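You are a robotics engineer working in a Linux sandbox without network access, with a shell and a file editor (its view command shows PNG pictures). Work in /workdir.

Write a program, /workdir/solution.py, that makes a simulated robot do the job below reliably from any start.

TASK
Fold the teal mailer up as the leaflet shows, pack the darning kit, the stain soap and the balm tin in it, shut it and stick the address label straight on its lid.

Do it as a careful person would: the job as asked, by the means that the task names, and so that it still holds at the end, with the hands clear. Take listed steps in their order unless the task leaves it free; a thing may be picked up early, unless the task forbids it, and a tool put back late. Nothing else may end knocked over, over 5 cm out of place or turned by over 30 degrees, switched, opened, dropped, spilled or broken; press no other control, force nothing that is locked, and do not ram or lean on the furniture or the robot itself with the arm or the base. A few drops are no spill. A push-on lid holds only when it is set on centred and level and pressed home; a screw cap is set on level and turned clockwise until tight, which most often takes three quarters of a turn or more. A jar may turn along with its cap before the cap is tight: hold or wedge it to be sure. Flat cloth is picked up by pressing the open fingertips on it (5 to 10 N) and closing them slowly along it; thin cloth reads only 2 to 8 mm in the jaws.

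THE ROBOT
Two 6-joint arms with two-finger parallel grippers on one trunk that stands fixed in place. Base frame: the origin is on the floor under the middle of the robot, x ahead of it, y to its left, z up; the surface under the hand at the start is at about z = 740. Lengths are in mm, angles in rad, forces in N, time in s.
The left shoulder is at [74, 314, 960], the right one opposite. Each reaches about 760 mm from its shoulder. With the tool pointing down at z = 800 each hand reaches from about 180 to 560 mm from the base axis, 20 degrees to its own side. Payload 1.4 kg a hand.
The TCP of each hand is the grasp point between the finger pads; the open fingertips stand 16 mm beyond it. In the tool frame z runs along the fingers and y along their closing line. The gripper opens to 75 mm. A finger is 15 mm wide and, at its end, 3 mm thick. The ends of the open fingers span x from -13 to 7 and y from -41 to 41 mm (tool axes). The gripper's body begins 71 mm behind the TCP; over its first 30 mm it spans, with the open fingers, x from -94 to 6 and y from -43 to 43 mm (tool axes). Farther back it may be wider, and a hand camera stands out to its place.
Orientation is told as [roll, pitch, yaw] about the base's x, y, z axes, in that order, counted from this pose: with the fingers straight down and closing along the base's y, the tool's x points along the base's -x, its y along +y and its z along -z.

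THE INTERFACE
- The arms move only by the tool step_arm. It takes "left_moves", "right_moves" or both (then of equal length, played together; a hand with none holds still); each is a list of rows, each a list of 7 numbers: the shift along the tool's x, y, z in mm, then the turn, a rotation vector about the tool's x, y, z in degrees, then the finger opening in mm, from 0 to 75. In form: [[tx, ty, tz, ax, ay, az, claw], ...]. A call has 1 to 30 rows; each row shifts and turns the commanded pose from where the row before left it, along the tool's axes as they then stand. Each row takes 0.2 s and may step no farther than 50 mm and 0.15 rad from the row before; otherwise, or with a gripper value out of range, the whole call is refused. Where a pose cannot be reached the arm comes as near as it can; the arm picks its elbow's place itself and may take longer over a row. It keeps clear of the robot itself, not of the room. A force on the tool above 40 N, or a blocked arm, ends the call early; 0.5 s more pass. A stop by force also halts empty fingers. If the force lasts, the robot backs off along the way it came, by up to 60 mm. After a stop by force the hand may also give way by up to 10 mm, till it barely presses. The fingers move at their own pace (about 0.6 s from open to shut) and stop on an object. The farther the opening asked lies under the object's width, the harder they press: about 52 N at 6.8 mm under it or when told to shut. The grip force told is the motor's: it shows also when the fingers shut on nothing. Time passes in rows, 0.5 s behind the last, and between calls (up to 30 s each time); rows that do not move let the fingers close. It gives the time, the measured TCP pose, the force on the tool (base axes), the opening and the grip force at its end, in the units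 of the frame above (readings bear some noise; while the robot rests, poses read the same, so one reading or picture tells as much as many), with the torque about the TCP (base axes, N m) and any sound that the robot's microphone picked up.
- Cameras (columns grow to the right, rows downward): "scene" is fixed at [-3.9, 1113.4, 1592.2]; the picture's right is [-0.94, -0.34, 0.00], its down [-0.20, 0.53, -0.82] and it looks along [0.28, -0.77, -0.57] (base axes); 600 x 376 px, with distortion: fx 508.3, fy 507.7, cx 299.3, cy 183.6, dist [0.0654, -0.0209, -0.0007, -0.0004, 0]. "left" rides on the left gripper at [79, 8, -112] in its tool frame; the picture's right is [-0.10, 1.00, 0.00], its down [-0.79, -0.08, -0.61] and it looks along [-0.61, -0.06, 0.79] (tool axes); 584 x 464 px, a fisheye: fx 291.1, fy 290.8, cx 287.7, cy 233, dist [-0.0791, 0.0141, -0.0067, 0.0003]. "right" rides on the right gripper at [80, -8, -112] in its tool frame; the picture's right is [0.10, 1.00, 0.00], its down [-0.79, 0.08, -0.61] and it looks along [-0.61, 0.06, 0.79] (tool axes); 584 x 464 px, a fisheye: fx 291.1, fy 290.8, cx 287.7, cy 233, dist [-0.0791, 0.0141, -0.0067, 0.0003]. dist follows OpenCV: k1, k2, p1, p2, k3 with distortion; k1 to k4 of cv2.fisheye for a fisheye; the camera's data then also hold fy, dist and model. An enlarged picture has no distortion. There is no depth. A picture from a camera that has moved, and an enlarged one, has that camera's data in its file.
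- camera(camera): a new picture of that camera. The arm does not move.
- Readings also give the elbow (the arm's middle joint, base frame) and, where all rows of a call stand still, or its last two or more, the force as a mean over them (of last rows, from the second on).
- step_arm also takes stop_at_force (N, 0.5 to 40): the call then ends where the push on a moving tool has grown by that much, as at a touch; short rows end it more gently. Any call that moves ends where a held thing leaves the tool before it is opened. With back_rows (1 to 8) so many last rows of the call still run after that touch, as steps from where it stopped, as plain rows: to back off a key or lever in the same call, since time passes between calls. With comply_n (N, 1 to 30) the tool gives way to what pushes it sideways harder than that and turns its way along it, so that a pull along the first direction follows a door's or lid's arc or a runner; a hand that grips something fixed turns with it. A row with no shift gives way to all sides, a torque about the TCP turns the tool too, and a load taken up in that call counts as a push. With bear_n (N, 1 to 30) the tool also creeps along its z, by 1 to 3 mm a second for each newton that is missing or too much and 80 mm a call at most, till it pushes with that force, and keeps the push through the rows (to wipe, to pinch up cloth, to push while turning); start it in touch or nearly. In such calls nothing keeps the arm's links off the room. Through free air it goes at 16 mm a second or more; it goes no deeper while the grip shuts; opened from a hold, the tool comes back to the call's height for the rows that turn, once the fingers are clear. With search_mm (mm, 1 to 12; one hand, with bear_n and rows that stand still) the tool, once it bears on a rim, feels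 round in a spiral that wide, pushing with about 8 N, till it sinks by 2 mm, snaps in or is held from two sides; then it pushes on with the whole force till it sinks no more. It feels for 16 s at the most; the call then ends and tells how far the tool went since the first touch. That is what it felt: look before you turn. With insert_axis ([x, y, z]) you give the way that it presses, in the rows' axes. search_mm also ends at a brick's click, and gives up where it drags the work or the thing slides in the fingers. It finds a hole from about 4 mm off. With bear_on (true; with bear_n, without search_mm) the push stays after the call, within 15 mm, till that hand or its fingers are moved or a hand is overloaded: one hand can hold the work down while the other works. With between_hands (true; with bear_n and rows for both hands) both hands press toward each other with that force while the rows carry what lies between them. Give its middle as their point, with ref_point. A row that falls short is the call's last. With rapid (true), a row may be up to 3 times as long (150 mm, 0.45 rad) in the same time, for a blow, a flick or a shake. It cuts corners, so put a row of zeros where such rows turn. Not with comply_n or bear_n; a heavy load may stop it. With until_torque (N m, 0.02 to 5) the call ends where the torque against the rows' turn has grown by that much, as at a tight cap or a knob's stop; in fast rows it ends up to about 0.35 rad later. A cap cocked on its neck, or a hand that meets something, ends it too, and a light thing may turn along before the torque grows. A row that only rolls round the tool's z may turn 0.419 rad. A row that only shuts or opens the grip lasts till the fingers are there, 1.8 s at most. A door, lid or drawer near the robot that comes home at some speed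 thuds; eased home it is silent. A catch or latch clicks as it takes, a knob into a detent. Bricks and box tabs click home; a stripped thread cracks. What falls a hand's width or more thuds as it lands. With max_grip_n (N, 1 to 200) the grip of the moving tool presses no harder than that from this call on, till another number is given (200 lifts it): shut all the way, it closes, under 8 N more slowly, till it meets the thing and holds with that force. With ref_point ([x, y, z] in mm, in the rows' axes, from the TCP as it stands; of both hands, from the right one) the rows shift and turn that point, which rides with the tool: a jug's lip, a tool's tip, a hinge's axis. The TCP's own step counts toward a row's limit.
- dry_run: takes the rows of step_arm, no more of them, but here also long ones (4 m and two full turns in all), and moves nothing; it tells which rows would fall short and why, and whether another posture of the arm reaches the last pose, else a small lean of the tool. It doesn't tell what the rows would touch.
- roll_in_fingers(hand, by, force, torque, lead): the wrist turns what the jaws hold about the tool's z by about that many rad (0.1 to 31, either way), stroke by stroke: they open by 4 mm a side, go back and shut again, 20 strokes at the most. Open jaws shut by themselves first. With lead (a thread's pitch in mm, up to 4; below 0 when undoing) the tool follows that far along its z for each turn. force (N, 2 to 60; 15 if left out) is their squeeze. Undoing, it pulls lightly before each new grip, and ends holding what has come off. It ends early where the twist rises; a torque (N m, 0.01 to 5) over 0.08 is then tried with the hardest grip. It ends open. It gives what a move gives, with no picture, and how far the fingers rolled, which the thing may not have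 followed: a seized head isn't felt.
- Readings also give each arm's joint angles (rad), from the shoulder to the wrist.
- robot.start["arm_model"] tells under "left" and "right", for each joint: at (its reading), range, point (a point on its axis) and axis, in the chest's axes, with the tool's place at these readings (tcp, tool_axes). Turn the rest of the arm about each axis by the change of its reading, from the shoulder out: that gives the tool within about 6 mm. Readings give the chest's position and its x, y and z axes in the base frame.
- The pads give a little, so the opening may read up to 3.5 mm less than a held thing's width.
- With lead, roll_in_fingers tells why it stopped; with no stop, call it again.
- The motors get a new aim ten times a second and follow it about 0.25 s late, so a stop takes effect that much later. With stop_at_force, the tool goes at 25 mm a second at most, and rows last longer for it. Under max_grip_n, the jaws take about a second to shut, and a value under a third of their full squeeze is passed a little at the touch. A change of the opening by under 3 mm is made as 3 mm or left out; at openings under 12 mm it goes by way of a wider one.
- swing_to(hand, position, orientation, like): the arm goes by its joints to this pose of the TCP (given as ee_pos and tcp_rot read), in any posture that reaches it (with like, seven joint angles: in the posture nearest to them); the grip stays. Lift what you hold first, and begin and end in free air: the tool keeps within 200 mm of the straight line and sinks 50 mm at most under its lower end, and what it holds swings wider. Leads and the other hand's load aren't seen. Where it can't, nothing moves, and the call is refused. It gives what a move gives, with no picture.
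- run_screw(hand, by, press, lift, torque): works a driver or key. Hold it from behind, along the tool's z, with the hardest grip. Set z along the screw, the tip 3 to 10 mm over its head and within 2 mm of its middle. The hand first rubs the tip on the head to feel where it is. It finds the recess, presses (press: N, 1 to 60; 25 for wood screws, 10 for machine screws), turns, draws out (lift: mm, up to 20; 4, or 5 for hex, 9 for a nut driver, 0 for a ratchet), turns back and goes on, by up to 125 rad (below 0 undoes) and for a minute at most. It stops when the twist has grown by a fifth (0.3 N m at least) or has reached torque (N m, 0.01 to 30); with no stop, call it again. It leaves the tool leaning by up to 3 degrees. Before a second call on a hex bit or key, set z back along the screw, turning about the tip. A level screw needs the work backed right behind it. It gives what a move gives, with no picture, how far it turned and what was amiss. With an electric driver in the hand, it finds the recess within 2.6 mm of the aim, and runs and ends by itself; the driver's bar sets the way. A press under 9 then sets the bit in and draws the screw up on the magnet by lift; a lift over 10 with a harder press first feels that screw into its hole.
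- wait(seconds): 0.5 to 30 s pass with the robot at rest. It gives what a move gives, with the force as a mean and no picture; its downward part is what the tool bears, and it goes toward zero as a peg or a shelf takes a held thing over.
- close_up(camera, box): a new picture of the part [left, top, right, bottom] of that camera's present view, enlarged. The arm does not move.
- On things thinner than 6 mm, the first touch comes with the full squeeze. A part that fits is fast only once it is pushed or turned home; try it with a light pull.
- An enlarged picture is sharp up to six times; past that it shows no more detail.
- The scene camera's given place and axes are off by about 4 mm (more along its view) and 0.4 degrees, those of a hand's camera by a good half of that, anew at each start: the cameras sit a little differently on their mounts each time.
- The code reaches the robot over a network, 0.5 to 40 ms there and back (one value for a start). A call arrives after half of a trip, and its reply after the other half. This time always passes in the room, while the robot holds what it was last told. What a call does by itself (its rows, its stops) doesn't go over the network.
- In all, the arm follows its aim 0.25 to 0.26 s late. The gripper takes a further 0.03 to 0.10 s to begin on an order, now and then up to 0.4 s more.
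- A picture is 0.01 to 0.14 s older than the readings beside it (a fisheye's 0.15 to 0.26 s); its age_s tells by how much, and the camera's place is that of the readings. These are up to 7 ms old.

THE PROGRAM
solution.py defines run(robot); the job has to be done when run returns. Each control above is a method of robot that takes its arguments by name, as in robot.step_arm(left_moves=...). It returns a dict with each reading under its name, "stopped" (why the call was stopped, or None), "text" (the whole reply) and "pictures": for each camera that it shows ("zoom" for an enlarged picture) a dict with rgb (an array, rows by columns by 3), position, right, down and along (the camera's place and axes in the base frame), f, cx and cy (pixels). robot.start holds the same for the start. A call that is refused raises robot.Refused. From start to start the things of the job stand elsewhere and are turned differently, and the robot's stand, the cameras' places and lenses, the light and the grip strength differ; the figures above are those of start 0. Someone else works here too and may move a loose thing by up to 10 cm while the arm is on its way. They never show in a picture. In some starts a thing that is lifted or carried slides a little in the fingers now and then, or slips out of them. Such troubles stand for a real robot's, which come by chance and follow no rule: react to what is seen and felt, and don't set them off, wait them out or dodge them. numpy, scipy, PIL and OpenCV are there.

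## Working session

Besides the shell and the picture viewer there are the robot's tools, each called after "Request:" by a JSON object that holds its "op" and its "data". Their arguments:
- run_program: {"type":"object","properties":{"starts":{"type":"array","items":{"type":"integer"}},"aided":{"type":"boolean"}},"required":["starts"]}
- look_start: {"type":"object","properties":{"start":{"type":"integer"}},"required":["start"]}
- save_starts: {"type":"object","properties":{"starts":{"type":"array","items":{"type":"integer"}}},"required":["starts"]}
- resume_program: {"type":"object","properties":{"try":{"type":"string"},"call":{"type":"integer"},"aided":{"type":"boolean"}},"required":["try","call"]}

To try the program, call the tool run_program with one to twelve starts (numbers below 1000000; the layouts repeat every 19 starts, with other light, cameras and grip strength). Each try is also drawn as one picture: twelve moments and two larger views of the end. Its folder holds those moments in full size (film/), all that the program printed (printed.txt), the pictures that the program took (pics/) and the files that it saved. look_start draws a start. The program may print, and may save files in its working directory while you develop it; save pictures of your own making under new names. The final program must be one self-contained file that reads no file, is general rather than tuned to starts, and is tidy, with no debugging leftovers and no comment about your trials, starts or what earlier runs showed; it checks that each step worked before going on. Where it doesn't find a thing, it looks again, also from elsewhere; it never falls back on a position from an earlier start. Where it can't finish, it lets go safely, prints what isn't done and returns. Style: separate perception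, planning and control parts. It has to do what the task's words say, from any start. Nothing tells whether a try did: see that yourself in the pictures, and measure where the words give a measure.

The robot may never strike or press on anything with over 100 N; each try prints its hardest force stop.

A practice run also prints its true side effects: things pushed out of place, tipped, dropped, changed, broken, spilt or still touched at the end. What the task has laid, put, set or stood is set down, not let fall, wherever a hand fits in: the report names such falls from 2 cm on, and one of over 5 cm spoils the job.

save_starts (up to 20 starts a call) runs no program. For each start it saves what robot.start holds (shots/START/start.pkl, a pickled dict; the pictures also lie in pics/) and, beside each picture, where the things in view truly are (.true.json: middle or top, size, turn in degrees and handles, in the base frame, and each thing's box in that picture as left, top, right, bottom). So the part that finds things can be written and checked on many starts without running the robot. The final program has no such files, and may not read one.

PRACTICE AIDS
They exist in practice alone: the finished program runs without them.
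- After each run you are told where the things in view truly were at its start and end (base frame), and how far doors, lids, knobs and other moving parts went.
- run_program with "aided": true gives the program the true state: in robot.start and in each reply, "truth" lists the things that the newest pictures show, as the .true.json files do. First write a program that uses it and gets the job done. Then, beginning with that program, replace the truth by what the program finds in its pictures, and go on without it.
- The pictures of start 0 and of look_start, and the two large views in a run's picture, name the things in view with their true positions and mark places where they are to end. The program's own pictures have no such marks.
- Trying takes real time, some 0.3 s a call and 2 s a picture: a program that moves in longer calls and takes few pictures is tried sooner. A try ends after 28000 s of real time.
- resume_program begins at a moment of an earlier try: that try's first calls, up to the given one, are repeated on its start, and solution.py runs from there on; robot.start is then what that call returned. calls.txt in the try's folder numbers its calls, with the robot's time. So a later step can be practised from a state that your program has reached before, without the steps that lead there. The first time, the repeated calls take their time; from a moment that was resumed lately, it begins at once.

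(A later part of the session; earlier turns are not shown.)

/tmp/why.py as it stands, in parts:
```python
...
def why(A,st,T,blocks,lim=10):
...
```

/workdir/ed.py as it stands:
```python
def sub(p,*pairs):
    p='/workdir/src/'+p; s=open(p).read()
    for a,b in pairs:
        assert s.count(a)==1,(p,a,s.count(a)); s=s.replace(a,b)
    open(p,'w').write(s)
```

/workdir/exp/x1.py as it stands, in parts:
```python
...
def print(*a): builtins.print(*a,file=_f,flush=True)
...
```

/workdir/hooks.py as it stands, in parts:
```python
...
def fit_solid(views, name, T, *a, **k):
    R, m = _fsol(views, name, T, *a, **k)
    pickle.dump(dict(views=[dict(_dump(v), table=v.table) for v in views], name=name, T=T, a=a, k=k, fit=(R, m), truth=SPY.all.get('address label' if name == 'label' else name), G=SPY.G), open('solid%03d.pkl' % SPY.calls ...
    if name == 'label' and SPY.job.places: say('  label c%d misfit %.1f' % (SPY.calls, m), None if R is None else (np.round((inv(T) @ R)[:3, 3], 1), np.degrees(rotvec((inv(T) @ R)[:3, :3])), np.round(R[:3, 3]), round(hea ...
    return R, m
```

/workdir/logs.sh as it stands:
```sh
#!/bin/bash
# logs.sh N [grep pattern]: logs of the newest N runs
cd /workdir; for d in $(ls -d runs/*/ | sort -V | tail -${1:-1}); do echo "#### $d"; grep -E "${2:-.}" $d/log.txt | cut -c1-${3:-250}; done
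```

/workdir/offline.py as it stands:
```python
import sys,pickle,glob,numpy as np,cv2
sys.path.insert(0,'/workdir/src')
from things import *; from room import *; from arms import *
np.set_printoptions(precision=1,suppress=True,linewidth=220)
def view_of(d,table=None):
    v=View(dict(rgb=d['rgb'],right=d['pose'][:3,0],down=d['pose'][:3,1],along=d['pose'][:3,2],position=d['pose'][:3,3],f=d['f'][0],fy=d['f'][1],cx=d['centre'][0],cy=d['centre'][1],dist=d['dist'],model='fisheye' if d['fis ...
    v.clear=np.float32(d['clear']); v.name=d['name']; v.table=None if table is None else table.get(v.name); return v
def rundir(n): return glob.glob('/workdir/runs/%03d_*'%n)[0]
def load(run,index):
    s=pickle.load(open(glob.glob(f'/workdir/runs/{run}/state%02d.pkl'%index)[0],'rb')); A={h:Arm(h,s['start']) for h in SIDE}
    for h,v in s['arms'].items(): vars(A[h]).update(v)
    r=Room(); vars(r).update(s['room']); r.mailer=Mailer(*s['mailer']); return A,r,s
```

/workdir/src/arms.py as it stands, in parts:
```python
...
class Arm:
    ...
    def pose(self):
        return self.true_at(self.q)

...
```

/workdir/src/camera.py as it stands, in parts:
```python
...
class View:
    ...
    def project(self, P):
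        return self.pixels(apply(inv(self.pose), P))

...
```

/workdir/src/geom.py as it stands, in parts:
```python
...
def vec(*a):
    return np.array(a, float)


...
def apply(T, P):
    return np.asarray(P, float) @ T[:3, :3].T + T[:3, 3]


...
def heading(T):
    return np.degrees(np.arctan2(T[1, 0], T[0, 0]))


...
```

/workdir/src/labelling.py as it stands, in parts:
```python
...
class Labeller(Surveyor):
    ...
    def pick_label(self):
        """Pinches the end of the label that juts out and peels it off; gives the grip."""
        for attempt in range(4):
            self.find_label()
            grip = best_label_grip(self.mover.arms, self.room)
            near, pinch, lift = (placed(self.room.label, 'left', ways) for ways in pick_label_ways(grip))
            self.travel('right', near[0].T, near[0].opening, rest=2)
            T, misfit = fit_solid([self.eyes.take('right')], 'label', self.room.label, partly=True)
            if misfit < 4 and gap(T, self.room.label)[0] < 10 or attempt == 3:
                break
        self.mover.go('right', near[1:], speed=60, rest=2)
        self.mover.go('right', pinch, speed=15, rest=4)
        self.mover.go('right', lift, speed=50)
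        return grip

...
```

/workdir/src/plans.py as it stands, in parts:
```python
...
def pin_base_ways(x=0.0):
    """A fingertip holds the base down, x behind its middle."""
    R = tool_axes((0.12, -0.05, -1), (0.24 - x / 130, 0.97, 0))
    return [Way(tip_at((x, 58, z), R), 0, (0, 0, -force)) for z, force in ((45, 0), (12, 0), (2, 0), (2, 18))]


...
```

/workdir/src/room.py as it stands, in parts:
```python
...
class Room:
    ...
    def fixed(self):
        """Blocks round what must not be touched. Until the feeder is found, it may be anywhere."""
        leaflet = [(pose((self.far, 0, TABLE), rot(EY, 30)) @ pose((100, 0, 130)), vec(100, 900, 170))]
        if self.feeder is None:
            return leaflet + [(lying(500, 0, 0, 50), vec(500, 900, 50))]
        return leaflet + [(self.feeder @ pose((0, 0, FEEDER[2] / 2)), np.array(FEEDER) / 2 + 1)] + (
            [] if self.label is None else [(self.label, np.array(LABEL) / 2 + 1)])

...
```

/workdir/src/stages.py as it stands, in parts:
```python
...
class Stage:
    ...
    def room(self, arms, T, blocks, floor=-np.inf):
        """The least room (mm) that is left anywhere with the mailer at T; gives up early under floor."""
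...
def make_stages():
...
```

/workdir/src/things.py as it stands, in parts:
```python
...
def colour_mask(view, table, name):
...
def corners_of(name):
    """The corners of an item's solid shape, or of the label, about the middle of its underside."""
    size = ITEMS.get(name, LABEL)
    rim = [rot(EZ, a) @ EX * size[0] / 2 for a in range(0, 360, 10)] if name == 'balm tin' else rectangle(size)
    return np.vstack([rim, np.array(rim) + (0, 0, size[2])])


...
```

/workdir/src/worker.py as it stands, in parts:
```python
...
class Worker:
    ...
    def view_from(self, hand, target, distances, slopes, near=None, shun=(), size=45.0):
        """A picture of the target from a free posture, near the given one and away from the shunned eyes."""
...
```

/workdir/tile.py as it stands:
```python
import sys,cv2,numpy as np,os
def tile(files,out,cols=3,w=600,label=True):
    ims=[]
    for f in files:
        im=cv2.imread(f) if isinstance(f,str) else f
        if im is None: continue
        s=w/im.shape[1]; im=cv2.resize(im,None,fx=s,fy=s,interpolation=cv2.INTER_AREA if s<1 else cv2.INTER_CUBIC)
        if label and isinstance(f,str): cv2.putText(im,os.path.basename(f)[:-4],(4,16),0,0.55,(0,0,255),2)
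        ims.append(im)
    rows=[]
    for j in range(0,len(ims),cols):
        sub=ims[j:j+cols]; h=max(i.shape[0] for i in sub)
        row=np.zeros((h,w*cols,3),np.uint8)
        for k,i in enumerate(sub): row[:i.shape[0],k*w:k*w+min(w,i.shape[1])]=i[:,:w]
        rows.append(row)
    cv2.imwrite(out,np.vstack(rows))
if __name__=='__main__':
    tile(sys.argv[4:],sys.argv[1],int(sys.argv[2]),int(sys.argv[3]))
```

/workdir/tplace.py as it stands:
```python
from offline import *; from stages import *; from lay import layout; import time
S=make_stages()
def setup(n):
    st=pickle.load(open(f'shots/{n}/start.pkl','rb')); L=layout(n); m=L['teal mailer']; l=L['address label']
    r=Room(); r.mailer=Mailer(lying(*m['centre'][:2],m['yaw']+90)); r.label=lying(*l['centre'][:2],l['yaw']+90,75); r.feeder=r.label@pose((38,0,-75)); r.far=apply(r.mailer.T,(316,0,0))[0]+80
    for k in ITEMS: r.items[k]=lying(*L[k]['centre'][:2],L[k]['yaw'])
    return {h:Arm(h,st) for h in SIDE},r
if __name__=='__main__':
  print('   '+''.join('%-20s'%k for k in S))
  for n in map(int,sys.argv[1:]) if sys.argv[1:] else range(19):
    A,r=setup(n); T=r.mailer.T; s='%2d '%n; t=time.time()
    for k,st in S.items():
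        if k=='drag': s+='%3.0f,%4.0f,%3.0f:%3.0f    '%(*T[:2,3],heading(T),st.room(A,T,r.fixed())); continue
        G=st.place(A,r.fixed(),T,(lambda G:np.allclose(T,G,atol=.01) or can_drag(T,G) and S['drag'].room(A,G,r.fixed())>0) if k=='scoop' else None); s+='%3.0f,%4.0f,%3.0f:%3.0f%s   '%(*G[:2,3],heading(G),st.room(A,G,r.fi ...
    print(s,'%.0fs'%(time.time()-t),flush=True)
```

```bash
cd /workdir; ./logs.sh 5 'FAIL|STOP|heard|pinch|label c' 200 | sed 's/_run_code.*//; s/out of reach, approached as far as the arm can//'; sed -n '/^== 7/,$p' runs/106_start7/log.txt | cut -c1-170;  sed -n '/^== 2/,$p' runs/106_start3/log.txt | cut -c1-150 | grep -v STOP
```

```text
#### runs/106_start3/
   STOP call 100  ["right hand : row 5 (row 5: the arm would meet the robot's body; short by 4.0 mm and 0.0 rad)"] _move:42<drag_blank:2008<
   STOP call 101  ["right hand : row 1 (row 1: the arm would meet the robot's body; short by 10.0 mm and 0.0 rad)"] _move:42<drag_blank:2008<
   STOP call 103  ["right hand : row 1 (row 1: the arm would meet the robot's body; short by 16.0 mm and 0.052 rad)"] _move:42<drag_blank:2009<
   STOP call 104  ["right hand : row 1 (row 1: the arm would meet the robot's body; short by 24.0 mm and 0.087 rad)"] _move:42<drag_blank:2009<
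   STOP call 105  ["right hand : row 1 (row 1: the arm would meet the robot's body; short by 33.0 mm and 0.14 rad)"] _move:42<drag_blank:2009<
   STOP call 106  ["right hand : row 1 (row 1: the arm would meet the robot's body; short by 22.0 mm and 0.087 rad)"] _move:42<drag_blank:2009<
   STOP call 107  ["right hand : row 1 (row 1: the arm would meet the robot's body; short by 22.0 mm and 0.087 rad)"] _move:42<drag_blank:2009<
   STOP call 108  ["right hand : row 1 (row 1: the arm would meet the robot's body; short by 22.0 mm and 0.087 rad)"] _move:42<drag_blank:2009<
   STOP call 109  ["right hand : row 1 (row 1: the arm would meet the robot's body; short by 21.0 mm and 0.087 rad)"] _move:42<drag_blank:2009<
   STOP call 110  ["right hand : row 1 (row 1: the arm would meet the robot's body; short by 21.0 mm and 0.087 rad)"] _move:42<drag_blank:2009<
   STOP call 111  ["right hand : row 1 (row 1: the arm would meet the robot's body; short by 22.0 mm and 0.087 rad)"] _move:42<drag_blank:2009<
   STOP call 112  ["right hand : row 1 (row 1: the arm would meet the robot's body; short by 21.0 mm and 0.087 rad)"] _move:42<drag_blank:2009<
   STOP call 113  ["right hand : row 1 (row 1: the arm would meet the robot's body; short by 21.0 mm and 0.087 rad)"] _move:42<drag_blank:2009<
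   STOP call 114  ["right hand : row 1 (row 1: the arm would meet the robot's body; short by 21.0 mm and 0.087 rad)"] _move:42<drag_blank:2009<
   STOP call 115  ["right hand : row 1 (row 1: the arm would meet the robot's body; short by 22.0 mm and 0.087 rad)"] _move:42<drag_blank:2009<
   STOP call 116  ["right hand : row 1 (row 1: the arm would meet the robot's body; short by 21.0 mm and 0.087 rad)"] _move:42<drag_blank:2009<
   STOP call 117  ["right hand : row 1 (row 1: the arm would meet the robot's body; short by 21.0 mm and 0.087 rad)"] _move:42<drag_blank:2009<
   STOP call 118  ["right hand : row 1 (row 1: the arm would meet the robot's body; short by 21.0 mm and 0.087 rad)"] _move:42<drag_blank:2009<
   STOP call 119  ["right hand : row 1 (row 1: the arm would meet the robot's body; short by 21.0 mm and 0.087 rad)"] _move:42<drag_blank:2009<
FAIL Stopped('the left and right hand was stopped on its way') [('drag_blank', 2009), ('_move', 42), ('move', 1772)] call 119 TRUE 237,61,-13 t0 
#### runs/106_start4/
   STOP call 107 stopped in row 5 (right hand): the held thing left the tool; the commanded pose is now the measured one [] _move:42<pinch:1863<_pinch:30<raise_front_wall:2089<
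  pinch right 3.1 True
    heard: click, click _move:42<lock_wall:2192<
  pinch left 8.6 True
  pinch right 8.5 True
    heard: click, click _move:42<lock_wall:2188<
  pinch left 8.6 True
== 19 stick_label call 340 t=773 TRUE 400,27,-5 t0 F89 B91 L91 T88 lfe90 lbe90 lw102 lo90 lt90 li90
  label c343 misfit 0.7 (array([-0.3, -0.7,  0. ]), array([0. , 0. , 0.1]), array([ 554., -262.,  815.]), np.float64(15.4)) true [(array([ 554., -264.,  816.]), np.float64(15.0), 0)] fit_solid:56<find
  label c345 misfit 3.5 (array([ 0.7, -0.9,  0. ]), array([ 0. ,  0. , -0.7]), array([ 554., -263.,  815.]), np.float64(14.7)) true [(array([ 554., -264.,  816.]), np.float64(15.0), 0)] fit_solid:56<p
  label c353 misfit 1.7 (array([  7.6, -10.1, -10.9]), array([ 0. ,  6.2, -3.9]), array([412.,  -5., 885.]), np.float64(-10.6)) true [(array([411.,   4., 894.]), np.float64(-5.0), 47)] fit_solid:56<la
== 20 smooth_label call 365 t=831 TRUE 399,27,-5 t0 F89 B91 L91 T88 lbe90 lw102 lo90 lt90 li90 rt92
  label c380 misfit 1.1 (array([-3.1,  6.4,  0. ]), array([0. , 0. , 4.3]), array([398.,  33., 809.]), np.float64(-0.9)) true [(array([397.,  34., 810.]), np.float64(-1.0), 2)] fit_solid:56<smooth_lab
#### runs/106_start5/
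   STOP call 69 stopped in row 6 (left hand): the held thing left the tool; the commanded pose is now the measured one [] _move:42<take:2260<park:2307<make_room:2322<
FAIL Trouble('the blank cannot be drawn into reach') [('drag_blank', 2012)] call 120 TRUE 222,14,-7 t0 
#### runs/106_start7/
   STOP call 117 stopped in row 5 (right hand): the held thing left the tool; the commanded pose is now the measured one [] _move:42<pinch:1863<_pinch:30<raise_front_wall:2089<
  pinch right 3.0 True
FAIL Trouble('the tabs of the left wall do not click in') [('lock_wall', 2198)] call 203 TRUE 407,2,-8 t0 F87 lfe-11 lbe80 lw10 lo11 lt30 li56
#### runs/106_start17/
FAIL Trouble('the label is not to be seen') [('survey', 1987), ('search', 1977)] call 64 TRUE 259,34,25 t0 
== 7 raise_flap('left',) call 138 t=306 TRUE 410,8,-7 t0 F86 lfe90 lbe87 lw6
  fit11 c148 v1 sup 0.95 n278 err [ 0.7 -1.7  0.9] 1 F86~3/87 B83~1/82 L-3~2/? lo32~1/? lt2~3/1 li2~3/1 14<inspect:1906<inspect_held:2119<in
== 8 roll_wall('left',) call 147 t=324 TRUE 409,1,-9 t0 F87 B82 lw10 rbe-33
== 9 lock_wall('left',) call 151 t=338 TRUE 409,1,-9 t0 F87 lfe90 lbe90 lw10 lo90 lt66 li114
FAIL Trouble('the tabs of the left wall do not click in') [('lock_wall', 2198)] call 203 TRUE 407,2,-8 t0 F87 lfe-11 lbe80 lw10 lo11 lt30 li56
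== 2 drag_blank call 75 t=139 TRUE 233,-33,-12 t0 
  fit1 c77 v1 sup 0.95 n181 err [-1.2  0.3 -0. ] -0  14<inspect:1906<drag_blank:1998<_run
  fit2 c80 v1 sup 0.93 n139 err [ 1.   1.  -0.9] -0  14<approach:1917<drag_blank:2006<_ru
  fit3 c86 v1 sup 0.95 n172 err [-1.1  1.6 -2. ] -1  14<inspect:1906<drag_blank:1998<_run
  fit4 c89 v1 sup 0.93 n140 err [ 1.9  2.1 -2.3] -1  14<approach:1917<drag_blank:2006<_ru
  fit5 c95 v1 sup 0.95 n185 err [-0.7 -0.  -1.3] 0  14<inspect:1906<drag_blank:1998<_run
  fit6 c98 v1 sup 0.93 n140 err [ 1.4  1.  -2.1] -0  14<approach:1917<drag_blank:2006<_ru
FAIL Stopped('the left and right hand was stopped on its way') [('drag_blank', 2009), ('_move', 42), ('move', 1772)] call 119 TRUE 237,61,-13 t0 
```

```bash
cd /workdir && cat > /tmp/g5.py <<'E'
import sys; sys.path.insert(0,'/workdir'); sys.path.insert(0,'/tmp')
from offline import *
import stages; from stages import *
from why import why
from tplace import setup
far=[(pose((2000,0,0)),vec(1,1,1))]
C=[load('106_start3',2)[:2],load('106_start5',2)[:2],setup(17),setup(18),setup(0),load('106_start4',3)[:2]]
for x in (0,7,14,21,28):
    stages.pin_base_ways=lambda: pin_base_ways(x)
    S=make_stages()
    print(x,[round(S['scoop'].room(A,r.mailer.T,r.fixed())) for A,r in C])
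    if x==21:
        for A,r in C[:3]: why(A,S['scoop'],r.mailer.T,r.fixed())
E
python3 /tmp/g5.py; sed -n '/^== 2/,$p' runs/106_start5/log.txt | cut -c1-100; grep places runs/106_start[35]/log.txt | cut -c1-80;  cat runs/106_start17/log.txt | cut -c1-150; sed -n '/^def rough_label/,/^def fit_solid/p' src/things.py
```

```text
0 [-20, -20, -2, 8, 18, 24]
7 [-13, -10, 2, 8, 13, 21]
14 [-6, 1, 2, 8, 9, 20]
21 [2, 3, 2, 3, 6, 20]
 scene 0 outline 119
 scene 1 outline 119
   right beam [2.] (np.int64(-8), array([187., -87., 823.,  16.]))
   left other [136.  94.  34.   8.   3.] 
 scene 0 outline 79
 scene 1 outline 79
   left other [135.  87.  26.   4.   3.] 
 scene 0 outline 35
 scene 1 outline 35
   left joint [35.  2. 13. 12. 23.] [-0.1  0.7  2.8 -1.6  0.7  0.7]
28 [-1, 0, 2, -1, 6, 21]
== 2 drag_blank call 84 t=148 TRUE 235,-30,-4 t0 
  fit1 c86 v1 sup 0.94 n187 err [-0.4  0.3  0.4] -0  14<inspect:1906<drag_blank:1998<_run
  fit2 c89 v1 sup 0.93 n132 err [-0.1  0.8 -0.2] -0  14<approach:1917<drag_blank:2006<_ru
  fit3 c95 v1 sup 0.91 n180 err [ 0.7  1.  -0.8] 1  14<inspect:1906<drag_blank:1998<_run
  fit4 c98 v1 sup 0.93 n132 err [ 0.5  1.4 -1.5] 0  14<approach:1917<drag_blank:2006<_ru
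  fit5 c104 v1 sup 0.92 n182 err [ 0.2  0.5 -0.5] 1  14<inspect:1906<drag_blank:1998<_run
  fit6 c107 v1 sup 0.93 n133 err [-0.4  0.9 -0.9] 0  14<approach:1917<drag_blank:2006<_ru
  fit7 c113 v1 sup 0.93 n185 err [ 0.6  0.4 -0.4] 0  14<inspect:1906<drag_blank:1998<_run
  fit8 c116 v1 sup 0.93 n135 err [ 0.4  0.7 -0.9] -0  14<approach:1917<drag_blank:2006<_ru
FAIL Trouble('the blank cannot be drawn into reach') [('drag_blank', 2012)] call 120 TRUE 222,14,-7 
runs/106_start3/log.txt:  places scoop 238,12,-10 upright 415,5,14 back 425,5,-2
runs/106_start5/log.txt:  places scoop 235,-30,-4 upright 415,5,14 back 425,5,-2
== 0 survey call 0 t=0 TRUE 261,33,25 t0 
calib 21 worst [0.8 0.9 1.1] gauge [-1.4  1.9  0.5] 0
FAIL Trouble('the label is not to be seen') [('survey', 1987), ('search', 1977)] call 64 TRUE 259,34,25 t0 
def rough_label(views):
    masks = [2.0 * colour_mask(v, v.table, 'feeder') - 1 for v in views]
    shapes = [(rectangle(FEEDER, FEEDER_BEHIND_LABEL), 1), (rectangle(LABEL), -1)]
    T, score = TopView(views, masks, FEEDER[2]).match(shapes, range(-180, 180, 6), 16)
    return shifted(T, (0, 0, FEEDER[2])) if score > 0.35 else None


def blob_near(view, name, T, reach, partly):
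    """The rim of the patch of a thing's colour that lies nearest to T, among those that are wholly, or partly, in view."""
    mask = np.uint8(colour_mask(view, view.table, name))
    centre = view.project(T[:3, 3])
    scale = view.f[0] / np.linalg.norm(T[:3, 3] - view.pose[:3, 3])
    mask = cv2.morphologyEx(mask, cv2.MORPH_CLOSE, np.ones((int(3 * scale) * 2 + 1,) * 2, np.uint8))
    mask = cv2.morphologyEx(mask, cv2.MORPH_OPEN, np.ones((3, 3), np.uint8))
    expected = cv2.contourArea(cv2.convexHull(np.float32(view.project(apply(T, corners_of(name))))))
    hulls = [cv2.convexHull(c)[:, 0].astype(float) for c in cv2.findContours(mask, cv2.RETR_EXTERNAL, cv2.CHAIN_APPROX_NONE)[0]]
    hulls = [h for h in hulls if 0.45 < cv2.contourArea(np.float32(h)) / expected < 2.0
             and np.linalg.norm(h.mean(0) - centre) < reach * scale and (partly or view.sees(h).all())]
    if not hulls:
        return None
    hull = min(hulls, key=lambda h: np.linalg.norm(h.mean(0) - centre))
    return hull + 0.4 * unit(hull - hull.mean(0))


def fit_solid(views, name, T, reach=130.0, free=(1, 1, 0, 0, 0, 1), partly=False):
```

```bash
cd /workdir && cat src/things.py src/eyes.py; python3 tile.py v/a.png 3 420 $(ls runs/106_start17/pics/*right.png | tail -9 | head -8) $(ls runs/106_start17/pics/*zoom.png | head -1)
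```

```text
import cv2
import numpy as np
from scipy.optimize import least_squares
from geom import *
from camera import *
from mailer import *
from outline import *

ITEMS = {'darning kit': (75, 48, 17), 'balm tin': (50, 50, 17), 'stain soap': (70, 40, 17)}
LABEL = (90, 60, 0)
FEEDER = (118, 120, 75)
FEEDER_BEHIND_LABEL = 38.0


def colour_mask(view, table, name):
    red, blue, bright = view.hues(table)
    return {'darning kit': (red > 0.13) & (blue > 0.09) & (bright > 0.4),
            'stain soap': (blue < -0.33) & (red < 0.2) & (bright > 0.4),
            'balm tin': (red > 0.13) & (blue < -0.05) & (blue > -3.2 * red) & (bright < 0.72),
            'label': (np.abs(red + 0.04) < 0.12) & (blue > 0.06) & (bright > 0.7),
            'feeder': (bright < 0.45) & (blue > 0.15) & (view.teal < TEAL),
            'table': (np.abs(red) < 0.06) & (np.abs(blue) < 0.09) & (bright > 0.45)}[name]


class TopView:
    """The working area seen from above, as a grid; rows run along x and columns along y."""
    CELL = 4.0
    X, Y = np.arange(40, 960, CELL), np.arange(-800, 800, CELL)

    def __init__(self, views, masks, z=0.0):
        """Each cell gets the mean of the masks, which run from -1 to 1, over the views that see it."""
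        P = np.stack([*np.meshgrid(self.X, self.Y, indexing='ij'), np.full((len(self.X), len(self.Y)), TABLE + z)], -1)
        total, seen = np.zeros(P.shape[:2], np.float32), np.zeros(P.shape[:2], np.float32)
        for view, mask in zip(views, masks):
            uv = view.project(P)
            sees = view.sees(uv) & (unit(P - view.pose[:3, 3])[..., 2] < -0.35)
            total, seen = total + sees * sample(np.float32(mask), uv), seen + sees
        self.map, self.seen = np.float32(total / np.maximum(seen, 1)), seen > 0

    def match(self, shapes, yaws, band):
        """Where polygons with weights, and a band of the opposite round them, fit best: pose and score up to 1."""
        r = int((max(np.linalg.norm(outline, axis=1).max() for outline, _ in shapes) + band) / self.CELL) + 2
        padded, best = cv2.copyMakeBorder(self.map, r, r, r, r, cv2.BORDER_CONSTANT, value=0), (-np.inf, None)
        for yaw in yaws:
            template = np.zeros((2 * r + 1, 2 * r + 1), np.float32)
            for outline, weight in shapes:
                corners = np.asarray(outline)[:, :2] @ rot(EZ, yaw)[:2, :2].T / self.CELL + r
                cv2.fillPoly(template, [np.int32(corners[:, ::-1] * 8)], weight, shift=3)
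            ring = (cv2.distanceTransform(np.uint8(template == 0), cv2.DIST_L2, 3) < band / self.CELL) & (template == 0)
            inner, outer = template > 0, (template < 0) | ring
            template = np.float32(inner / inner.sum() - outer / outer.sum()) / 2
            _, score, _, (column, row) = cv2.minMaxLoc(cv2.matchTemplate(padded, template, cv2.TM_CCORR))
            if score > best[0]:
                best = score, lying(self.X[row], self.Y[column], yaw)
        return best[1], best[0]


def rectangle(size, x=0.0):
    return np.array([(x + a * size[0] / 2, b * size[1] / 2, 0) for a, b in ((1, 1), (-1, 1), (-1, -1), (1, -1))])


def corners_of(name):
    """The corners of an item's solid shape, or of the label, about the middle of its underside."""
    size = ITEMS.get(name, LABEL)
    rim = [rot(EZ, a) @ EX * size[0] / 2 for a in range(0, 360, 10)] if name == 'balm tin' else rectangle(size)
    return np.vstack([rim, np.array(rim) + (0, 0, size[2])])


def rough_blank(views):
    masks = [np.where(v.teal > TEAL, 1, np.where(v.red > 90, -1, 0)) for v in views]
    shapes = [(outline + (-90, 0, 0), 1) for _, _, _, outline in PANELS.values()]
    T, score = TopView(views, masks).match(shapes, range(-180, 180, 4), 30)
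    return T @ pose((-90, 0, 0)) if score > 0.45 else None


def table_colour(view, blank):
    """The colour of the bare table round the blank."""
    ring = [(90 + x, y, 0) for x in range(-160, 200, 20) for y in (-275, -260, 260, 275)]
    ring += [(x, s * y, 0) for x in range(140, 320, 15) for y in (170, 190, 210, 230) for s in (1, -1)]
    uv = view.project(apply(blank, ring))
    colours = sample(view.rgb.astype(np.float32), uv)[view.sees(uv)]
    return np.median(colours, 0) if len(colours) > 10 else None


def rough_item(views, name):
    masks = [2.0 * colour_mask(v, v.table, name) - 1 for v in views]
    shape = corners_of(name)
    T, score = TopView(views, masks, 12).match([(shape[:len(shape) // 2], 1)], range(0, 180, 15), 16)
    return T if score > 0.4 else None


def rough_label(views):
    masks = [2.0 * colour_mask(v, v.table, 'feeder') - 1 for v in views]
    shapes = [(rectangle(FEEDER, FEEDER_BEHIND_LABEL), 1), (rectangle(LABEL), -1)]
    T, score = TopView(views, masks, FEEDER[2]).match(shapes, range(-180, 180, 6), 16)
    return shifted(T, (0, 0, FEEDER[2])) if score > 0.35 else None


def blob_near(view, name, T, reach, partly):
    """The rim of the patch of a thing's colour that lies nearest to T, among those that are wholly, or partly, in view."""
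    mask = np.uint8(colour_mask(view, view.table, name))
    centre = view.project(T[:3, 3])
    scale = view.f[0] / np.linalg.norm(T[:3, 3] - view.pose[:3, 3])
    mask = cv2.morphologyEx(mask, cv2.MORPH_CLOSE, np.ones((int(3 * scale) * 2 + 1,) * 2, np.uint8))
    mask = cv2.morphologyEx(mask, cv2.MORPH_OPEN, np.ones((3, 3), np.uint8))
    expected = cv2.contourArea(cv2.convexHull(np.float32(view.project(apply(T, corners_of(name))))))
    hulls = [cv2.convexHull(c)[:, 0].astype(float) for c in cv2.findContours(mask, cv2.RETR_EXTERNAL, cv2.CHAIN_APPROX_NONE)[0]]
    hulls = [h for h in hulls if 0.45 < cv2.contourArea(np.float32(h)) / expected < 2.0
             and np.linalg.norm(h.mean(0) - centre) < reach * scale and (partly or view.sees(h).all())]
    if not hulls:
        return None
    hull = min(hulls, key=lambda h: np.linalg.norm(h.mean(0) - centre))
    return hull + 0.4 * unit(hull - hull.mean(0))


def fit_solid(views, name, T, reach=130.0, free=(1, 1, 0, 0, 0, 1), partly=False):
    """The pose near T at which a thing's shape covers its patches best, and the misfit (mm); None if unseen.

    free tells which of the shifts and turns, along T's axes, may change.
    """
    patches = [(v, hull) for v in views for hull in [blob_near(v, name, T, reach, partly)] if hull is not None]
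    if not patches:
        return None, np.inf
    ways = np.array([(cosd(a), sind(a)) for a in range(0, 360, 10)])
    corners, free = corners_of(name), np.array(free, bool)

    def placed(x):
        change = np.zeros(6)
        change[free] = x
        return T @ pose(change[:3], exp_rot(np.radians(change[3:])))

    def errors(x):
        P, out = apply(placed(x), corners), []
        for view, hull in patches:
            scale = view.f[0] / np.linalg.norm(P.mean(0) - view.pose[:3, 3])
            out.append(((view.project(P) @ ways.T).max(0) - (hull @ ways.T).max(0)) / scale)
        return np.r_[np.concatenate(out), 1e-3 * x]

    starts = [np.r_[np.zeros(5), yaw][free] for yaw in ((0,) if name in ('label', 'balm tin') else (0, 60, -60))]
    best = min((least_squares(errors, x, loss='soft_l1') for x in starts), key=lambda s: s.cost)
    return placed(best.x), float(np.sqrt(np.mean(best.fun ** 2)))


def bare_table(views):
    """A top view's map of where there is nothing but the table or the blank on it."""
    top = TopView(views, [2.0 * (colour_mask(v, v.table, 'table') | (v.teal > TEAL)) - 1 for v in views])
    return cv2.morphologyEx(np.uint8((top.map > 0) & top.seen), cv2.MORPH_CLOSE, np.ones((7, 7), np.uint8))


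def is_bare(table, points):
    cells = np.int32(np.round((points[:, :2] - (TopView.X[0], TopView.Y[0])) / TopView.CELL))
    return ((cells >= 0) & (cells < table.shape)).all() and table[cells[:, 0], cells[:, 1]].all()


def leaflet_foot(table, blank):
    """How far ahead the table is bare behind the blank, where the leaflet stands."""
    X, end = TopView.X, apply(blank, [(316, 67, 0), (316, -67, 0)])
    ahead = X > end[:, 0].max() + 10
    taken = table[ahead][:, np.abs(TopView.Y - end[:, 1].mean()) < 150] == 0
    return np.percentile(np.where(taken.any(0), X[ahead][taken.argmax(0)], X[-1]), 35)
import numpy as np
from scipy.optimize import least_squares
from geom import *
from camera import *
from mailer import *
from arms import *
from body import *
from outline import *
from things import *

ARM_SPREAD = vec(1, 1, 1, 5, 2, 2, 15, 15, 15, 0.5, 0.5, 0.5, 3, 3, 6, 0.3, 0.3, 0.3)
SCENE_SPREAD = vec(4, 4, 8, 0.4, 0.4, 0.4)


def nudge(c):
    return pose(c[:3], exp_rot(np.radians(c[3:6])))


class Sighting:
    """Where one picture puts the flat blank, and how firmly."""

    def __init__(self, view, fit):
        self.view, self.blank, self.camera = view, fit.mailer.T, view.pose
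        lever = np.eye(6)
        lever[:3, 3:] = -np.radians(cross_matrix(self.blank[:3, 3] - self.camera[:3, 3]))
        wobble = np.diag(np.repeat((0.6, 0.15) if view.name in SIDE else (0.3, 0.02), 3) ** 2)
        covariance = 0.5 * np.linalg.inv(fit.information)[:6, :6] + lever @ wobble @ lever.T
        self.whiten = np.linalg.inv(np.linalg.cholesky(covariance))

    def misfit(self, camera, blank):
        seen = self.camera @ inv(camera) @ blank
        return self.whiten @ np.r_[seen[:3, 3] - self.blank[:3, 3], np.degrees(rotvec(seen[:3, :3] @ self.blank[:3, :3].T))]


class Eyes:
    """Takes pictures, and knows where the cameras truly are."""

    def __init__(self, robot, mover):
        self.robot, self.mover = robot, mover
        pictures = robot.start['pictures']
        self.mount = {h: inv(mover[h].read) @ View(pictures[h]).pose for h in SIDE}
        self.scene, self.scene_error = View(pictures['scene']), np.zeros(6)
        self.table = {}

    def camera_pose(self, view, calibration=None):
        if view.name not in SIDE:
            error = nudge(self.scene_error if calibration is None else calibration)
            return self.scene.pose @ error @ inv(self.scene.pose) @ view.told
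        arm = self.mover[view.name]
        c = arm.calibration if calibration is None else calibration
        return arm.true_at(view.q, c, view.sag) @ self.mount[view.name] @ nudge(c[12:])

    def develop(self, name, data):
        view = View(data)
        view.name, view.told = name, view.pose
        if name in SIDE:
            arm = self.mover[name]
            view.q = arm.chain.ik(view.told @ inv(self.mount[name]), arm.q)[0]
            view.sag = arm.sag(view.q)
        view.pose, view.table = self.camera_pose(view), self.table.get(name)
        view.hide(np.vstack([arm_balls(arm, arm.q, arm.width)[0] for arm in self.mover.arms.values()]))
        return view

    def first_views(self):
        return [self.develop(name, data) for name, data in self.robot.start['pictures'].items()]

    def take(self, name):
        return self.develop(name, self.robot.camera(camera=name)['pictures'][name])

    def close_up(self, point, radius):
        """An enlarged picture from the scene camera, or None where the point is out of its view."""
        scene = self.scene
        centre, half = scene.project(point), radius * scene.f[0] / np.linalg.norm(point - scene.pose[:3, 3])
        size = vec(scene.width, scene.height)
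        low, high = np.clip(centre - half * vec(1, 0.75), 0, size), np.clip(centre + half * vec(1, 0.75), 0, size)
        if (high - low).min() < 30:
            return None
        reply = self.robot.close_up(camera='scene', box=[int(v) for v in (*low, *high)])
        return self.develop('scene', reply['pictures']['zoom'])

    def calibrate(self, sightings, blank):
        """Adjusts both arms, the scene camera and the blank's pose to all sightings; gives the pose and the misfits."""
        parts = {'left': slice(0, 18), 'right': slice(18, 36), 'scene': slice(36, 42)}
        spread = np.r_[ARM_SPREAD, ARM_SPREAD, SCENE_SPREAD, 100, 100, 30]

        def placed(x):
            return blank @ pose((x[42], x[43], 0), rot(EZ, x[44]))

        def misfits(x):
            return np.array([s.misfit(self.camera_pose(s.view, x[parts[s.view.name]]), placed(x)) for s in sightings])

        x, trust = np.zeros(len(spread)), np.ones((len(sightings), 1))
        for _ in range(3):
            x = least_squares(lambda x: np.r_[(trust * misfits(x)).ravel(), x / spread], x, x_scale=spread, max_nfev=6).x
            size = np.sqrt((misfits(x) ** 2).mean(1))
            trust = 1 / np.sqrt(1 + (size[:, None] / 2) ** 4)
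        for hand in SIDE:
            self.mover[hand].calibrate(x[parts[hand]])
        self.scene_error = x[parts['scene']]
        for s in sightings:
            s.view.pose = self.camera_pose(s.view)
        return placed(x), size

    def learn_table(self, views, blank):
        for name in ('scene', *SIDE):
            colours = [c for v in views if v.name == name for c in [table_colour(v, blank)] if c is not None]
            self.table[name] = np.median(colours, 0) if colours else vec(190, 178, 150)
        for view in views:
            view.table = self.table[view.name]
```

View /workdir/v/a.png

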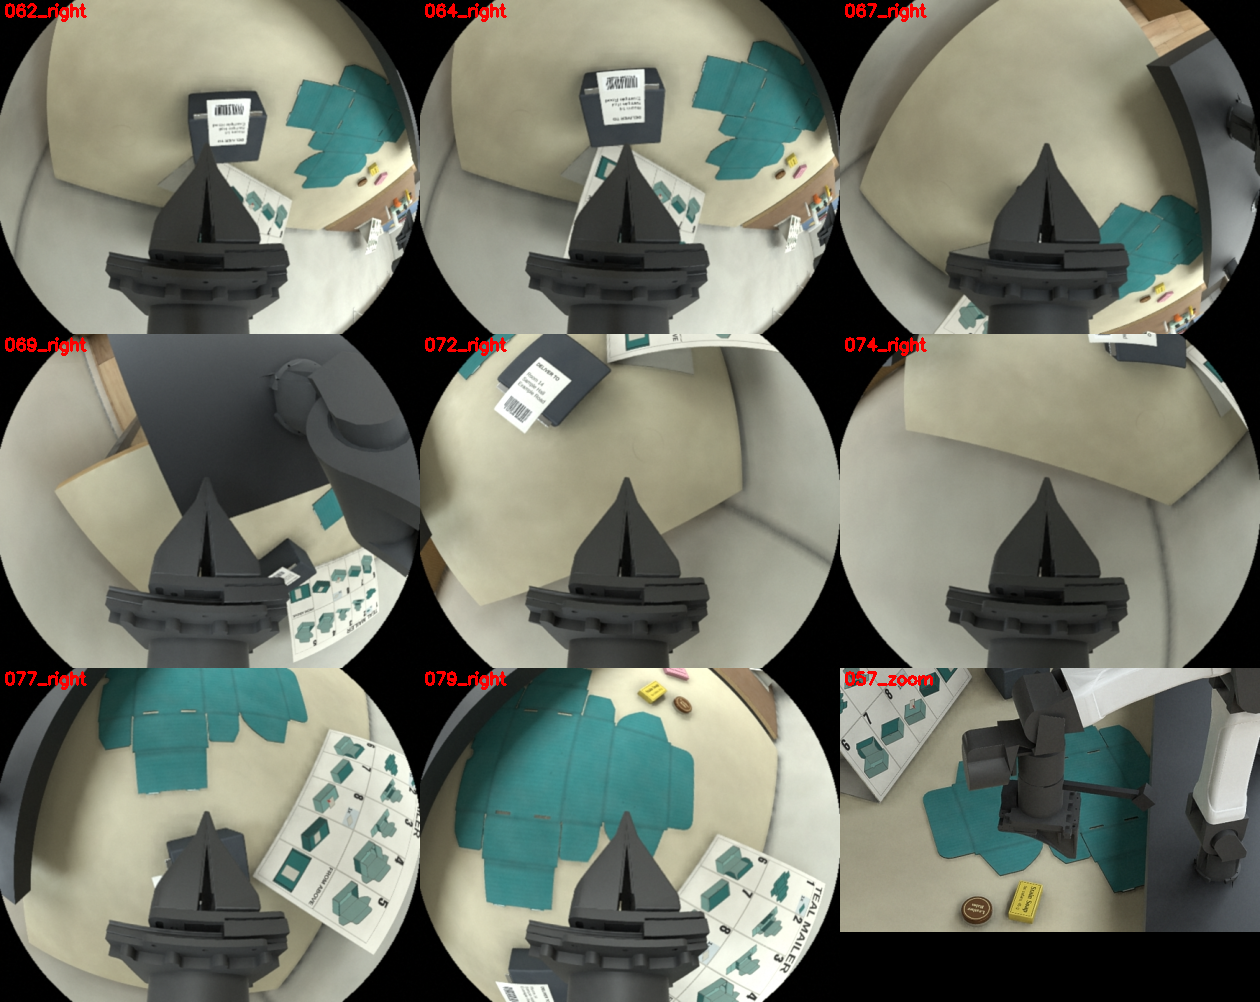

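```bash
cd /workdir && cat > sm.py <<'E'
from offline import *
def show(files,out='v/a.png',R=110,S=3):
    ims=[]
    for f in files:
        d=pickle.load(open(f,'rb')); V=[]
        for vd in d['views']:
            v=view_of(vd); v.table=vd['table']; V.append(v)
        T,m=fit_solid(V,d['name'],d['T'],*d['a'],**d['k'])
        print(f,d['name'],'misfit %.1f (was %.1f)'%(m,d['fit'][1]),None if T is None else (T[:3,3],round(heading(T),1)),d['truth'] and (apply(d['G'],d['truth']['centre']),d['truth']['yaw']+90+round(heading(d['G']),1),d['truth']['tilt']))
        for v in V:
            im=v.rgb.copy(); mask=colour_mask(v,v.table,d['name']); c=np.int32(v.project(d['T'][:3,3]))
            im=cv2.resize(im,None,fx=S,fy=S); mk=cv2.resize(np.uint8(mask),None,fx=S,fy=S,interpolation=cv2.INTER_NEAREST)
            cv2.drawContours(im,cv2.findContours(mk,cv2.RETR_LIST,cv2.CHAIN_APPROX_NONE)[0],-1,(255,0,0),1)
            if T is not None: cv2.polylines(im,[cv2.convexHull(np.int32((v.project(apply(T,corners_of(d['name'])))+.5)*S))],True,(0,255,0),1)
            im=cv2.copyMakeBorder(im,*[R*S]*4,cv2.BORDER_CONSTANT); c=np.clip(c,0,[583,463])*S; ims.append(im[c[1]+R*S//3:c[1]+5*R*S//3,c[0]+R*S//3:c[0]+5*R*S//3])
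    while len(ims)%3: ims.append(ims[0]*0)
    cv2.imwrite(out,np.vstack([np.hstack(ims[i:i+3]) for i in range(0,len(ims),3)])[...,::-1])
if __name__=='__main__': show(sys.argv[1:])
E
ls runs/106_start17/solid*; python3 sm.py $(ls runs/106_start17/solid* | head -2) runs/106_start4/solid345.pkl runs/106_start4/solid35*.pkl; sed -n '/def hues/,/^    def [a-gi-z]/p' src/camera.py
```

```text
runs/106_start17/solid048.pkl
runs/106_start17/solid052.pkl
runs/106_start17/solid056.pkl
runs/106_start17/solid048.pkl label misfit 6.6 (was 6.6) (array([ 424.3, -312.3,  815. ]), np.float64(31.7)) (array([ 427.5, -314.1,  815.5]), np.float64(32.3), 0)
runs/106_start17/solid052.pkl label misfit 4.6 (was 4.6) (array([ 423.7, -312.5,  815. ]), np.float64(31.0)) (array([ 427.5, -314.1,  815.5]), np.float64(32.3), 0)
runs/106_start4/solid345.pkl label misfit 3.5 (was 3.5) (array([ 554.5, -262.8,  815. ]), np.float64(14.7)) (array([ 553.8, -264.3,  815.5]), np.float64(15.0), 0)
runs/106_start4/solid353.pkl label misfit 1.7 (was 1.7) (array([411.6,  -5.4, 885. ]), np.float64(-10.6)) (array([411. ,   3.8, 894.5]), np.float64(-5.0), 47)
    def hues(self, table):
        """Redness, blueness and brightness of each pixel, compared with the table's colour."""
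        ratio = (cv2.GaussianBlur(self.rgb, (0, 0), 0.6).astype(np.float32) + 2) / np.float32(table + 2)
        return np.log(ratio[..., 0] / ratio[..., 1]), np.log(ratio[..., 2] / ratio[..., 1]), ratio.mean(-1)


def sample(image, uv):
    """Bilinear samples of an image at an array of pixels."""
    flat = uv.reshape(-1, 2).astype(np.float32)
    count = len(flat)
    grid = np.zeros((-(-max(count, 1) // 1024) * 1024, 2), np.float32)
    grid[:count] = flat
    out = cv2.remap(image, grid.reshape(-1, 1024, 2), None, cv2.INTER_LINEAR, borderMode=cv2.BORDER_REPLICATE)
    return out.reshape((-1,) + image.shape[2:])[:count].reshape(uv.shape[:-1] + image.shape[2:])
```

View /workdir/v/a.png

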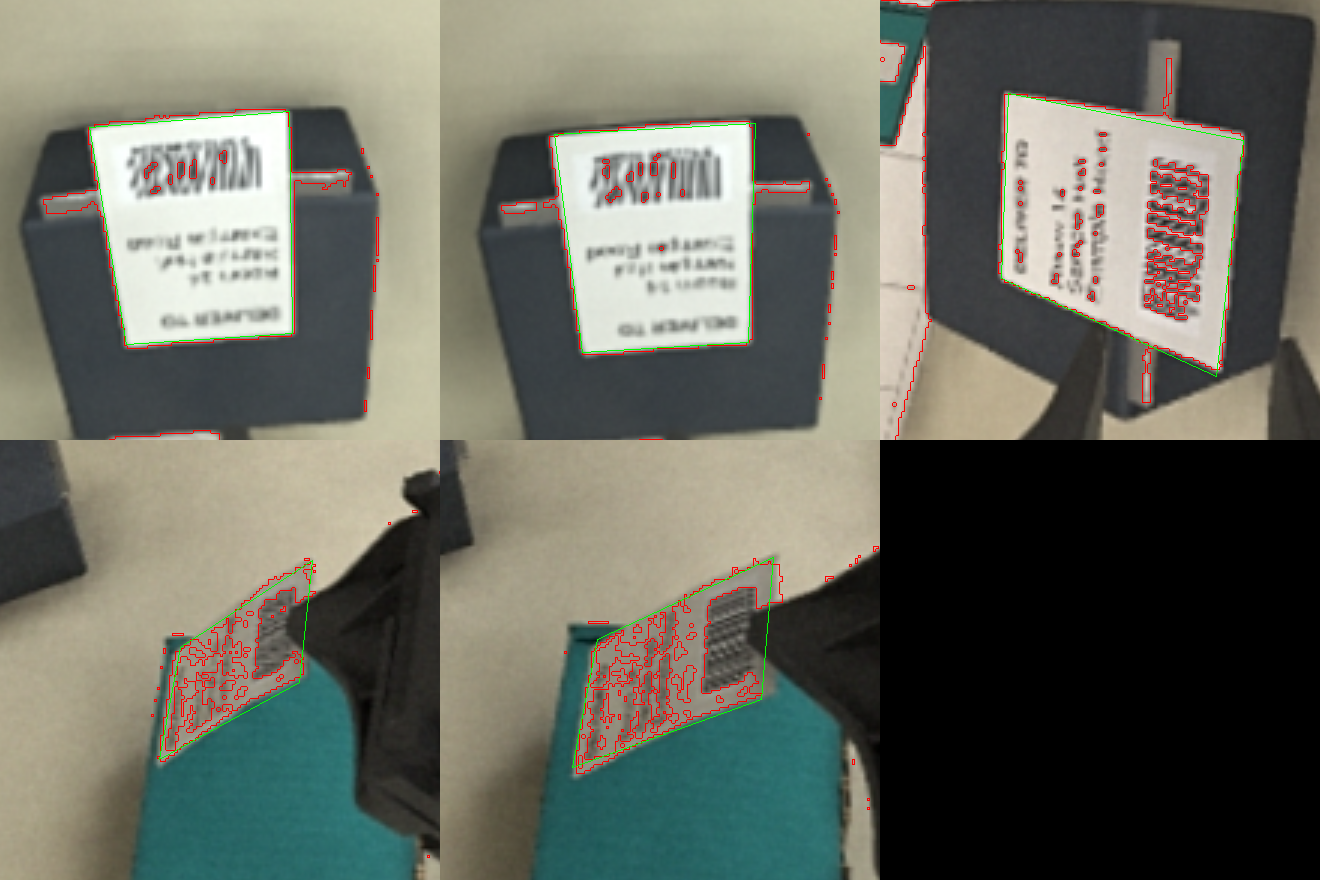

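```bash
cd /workdir && python3 - <<'E'
from ed import sub
sub('things.py',("(blue > 0.06) & (bright > 0.7),","(blue > 0.06) & (bright > 0.52),"),
("""    mask = cv2.morphologyEx(mask, cv2.MORPH_CLOSE, np.ones((int(3 * scale) * 2 + 1,) * 2, np.uint8))
    mask = cv2.morphologyEx(mask, cv2.MORPH_OPEN, np.ones((3, 3), np.uint8))
""","""    mask = solid_parts(mask, scale, 6 if name == 'label' else 1.5)
"""),
('''def blob_near(''','''def solid_parts(mask, scale, least):
    """A mask with its holes filled, and without spurs whose half width is under least (mm); scale is in pixels a mm."""
    def disc(radius):
        return cv2.getStructuringElement(cv2.MORPH_ELLIPSE, (max(1, round(radius * scale)) * 2 + 1,) * 2)
    mask = cv2.morphologyEx(mask, cv2.MORPH_CLOSE, disc(3.5))
    cv2.drawContours(mask, cv2.findContours(mask, cv2.RETR_EXTERNAL, cv2.CHAIN_APPROX_NONE)[0], -1, 1, cv2.FILLED)
    return mask & cv2.dilate(cv2.erode(mask, disc(least)), disc(1.5 * least))


def blob_near('''),
("return np.r_[np.concatenate(out), 1e-3 * x]","return np.r_[np.concatenate(out), (0.1 if free.sum() > 3 else 1e-3) * x]"))
sub('labelling.py',("""        for attempt in range(4):
            seen_from = [view.pose[:3, 3] for view in views]
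            views.append(self.view_from('left', expected[:3, 3], (220, 340), (35, 90), shun=seen_from, size=20))""",
"""        for attempt, slopes in enumerate(((76, 90), (35, 55), (60, 90), (35, 90))):
            seen_from = [view.pose[:3, 3] for view in views]
            views.append(self.view_from('left', expected[:3, 3], (200, 320), slopes, shun=seen_from, size=20))"""))
E
python3 sm.py $(ls runs/106_start17/solid* | head -2) runs/106_start4/solid345.pkl runs/106_start4/solid35*.pkl runs/106_start4/solid38*.pkl
cat > tsolid.py <<'E'
from offline import *
import collections
R=collections.defaultdict(list)
for f in sorted(sum([glob.glob(f'runs/{r}*/solid*.pkl') for r in sys.argv[1:]],[])):
    d=pickle.load(open(f,'rb')); V=[]
    for vd in d['views']:
        v=view_of(vd); v.table=vd['table']; V.append(v)
    T,m=fit_solid(V,d['name'],d['T'],*d['a'],**d['k'])
    t=d['truth']; e=99 if T is None or not t else np.linalg.norm((apply(d['G'],t['centre'])-T[:3,3])[:2])
    R[d['name']].append((m,e))
    if m>3 or e>6 or abs(m-d['fit'][1])>1: print(f,d['name'],'%.1f was %.1f err %.0f'%(m,d['fit'][1],e),d['k'])
for k,v in R.items(): print(k,len(v),np.median(v,0))
E
python3 tsolid.py 104 105 106
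echo "lock_wall roll_wall" > verbose.txt; sed -i 's/^LAST = .*/LAST = 9/' hooks.py; python3 build.py dev
```

```text
runs/106_start17/solid048.pkl label misfit 3.0 (was 6.6) (array([ 423.3, -312.8,  815. ]), np.float64(33.4)) (array([ 427.5, -314.1,  815.5]), np.float64(32.3), 0)
runs/106_start17/solid052.pkl label misfit 2.8 (was 4.6) (array([ 423.3, -312.7,  815. ]), np.float64(32.6)) (array([ 427.5, -314.1,  815.5]), np.float64(32.3), 0)
runs/106_start4/solid345.pkl label misfit 1.8 (was 3.5) (array([ 554.6, -263.6,  815. ]), np.float64(15.1)) (array([ 553.8, -264.3,  815.5]), np.float64(15.0), 0)
runs/106_start4/solid353.pkl label misfit 2.2 (was 1.7) (array([411.4,  -7.8, 883.3]), np.float64(-11.7)) (array([411. ,   3.8, 894.5]), np.float64(-5.0), 47)
runs/106_start4/solid380.pkl label misfit 0.8 (was 1.1) (array([398.4,  32.6, 809.2]), np.float64(-1.0)) (array([397. ,  33.8, 809.5]), np.float64(-1.0), 2)
runs/105_start0/solid263.pkl stain soap 3.2 was 3.3 err 2 {'partly': True}
runs/105_start3/solid048.pkl label 1.7 was 0.5 err 1 {}
runs/105_start5/solid048.pkl label 2.1 was 0.3 err 3 {}
runs/105_start6/solid048.pkl label inf was inf err 99 {}
runs/106_start17/solid048.pkl label 3.0 was 6.6 err 4 {}
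runs/106_start17/solid052.pkl label 2.8 was 4.6 err 4 {}
runs/106_start17/solid056.pkl label inf was inf err 99 {}
runs/106_start4/solid345.pkl label 1.8 was 3.5 err 1 {'partly': True}
runs/106_start4/solid353.pkl label 2.2 was 1.7 err 12 {'partly': True}
runs/106_start5/solid048.pkl label 1.8 was 0.4 err 4 {}
darning kit 22 [1.6 2.7]
stain soap 26 [1.6 1.9]
balm tin 24 [2.  2.2]
label 19 [1.6 3.1]
2655 lines
```

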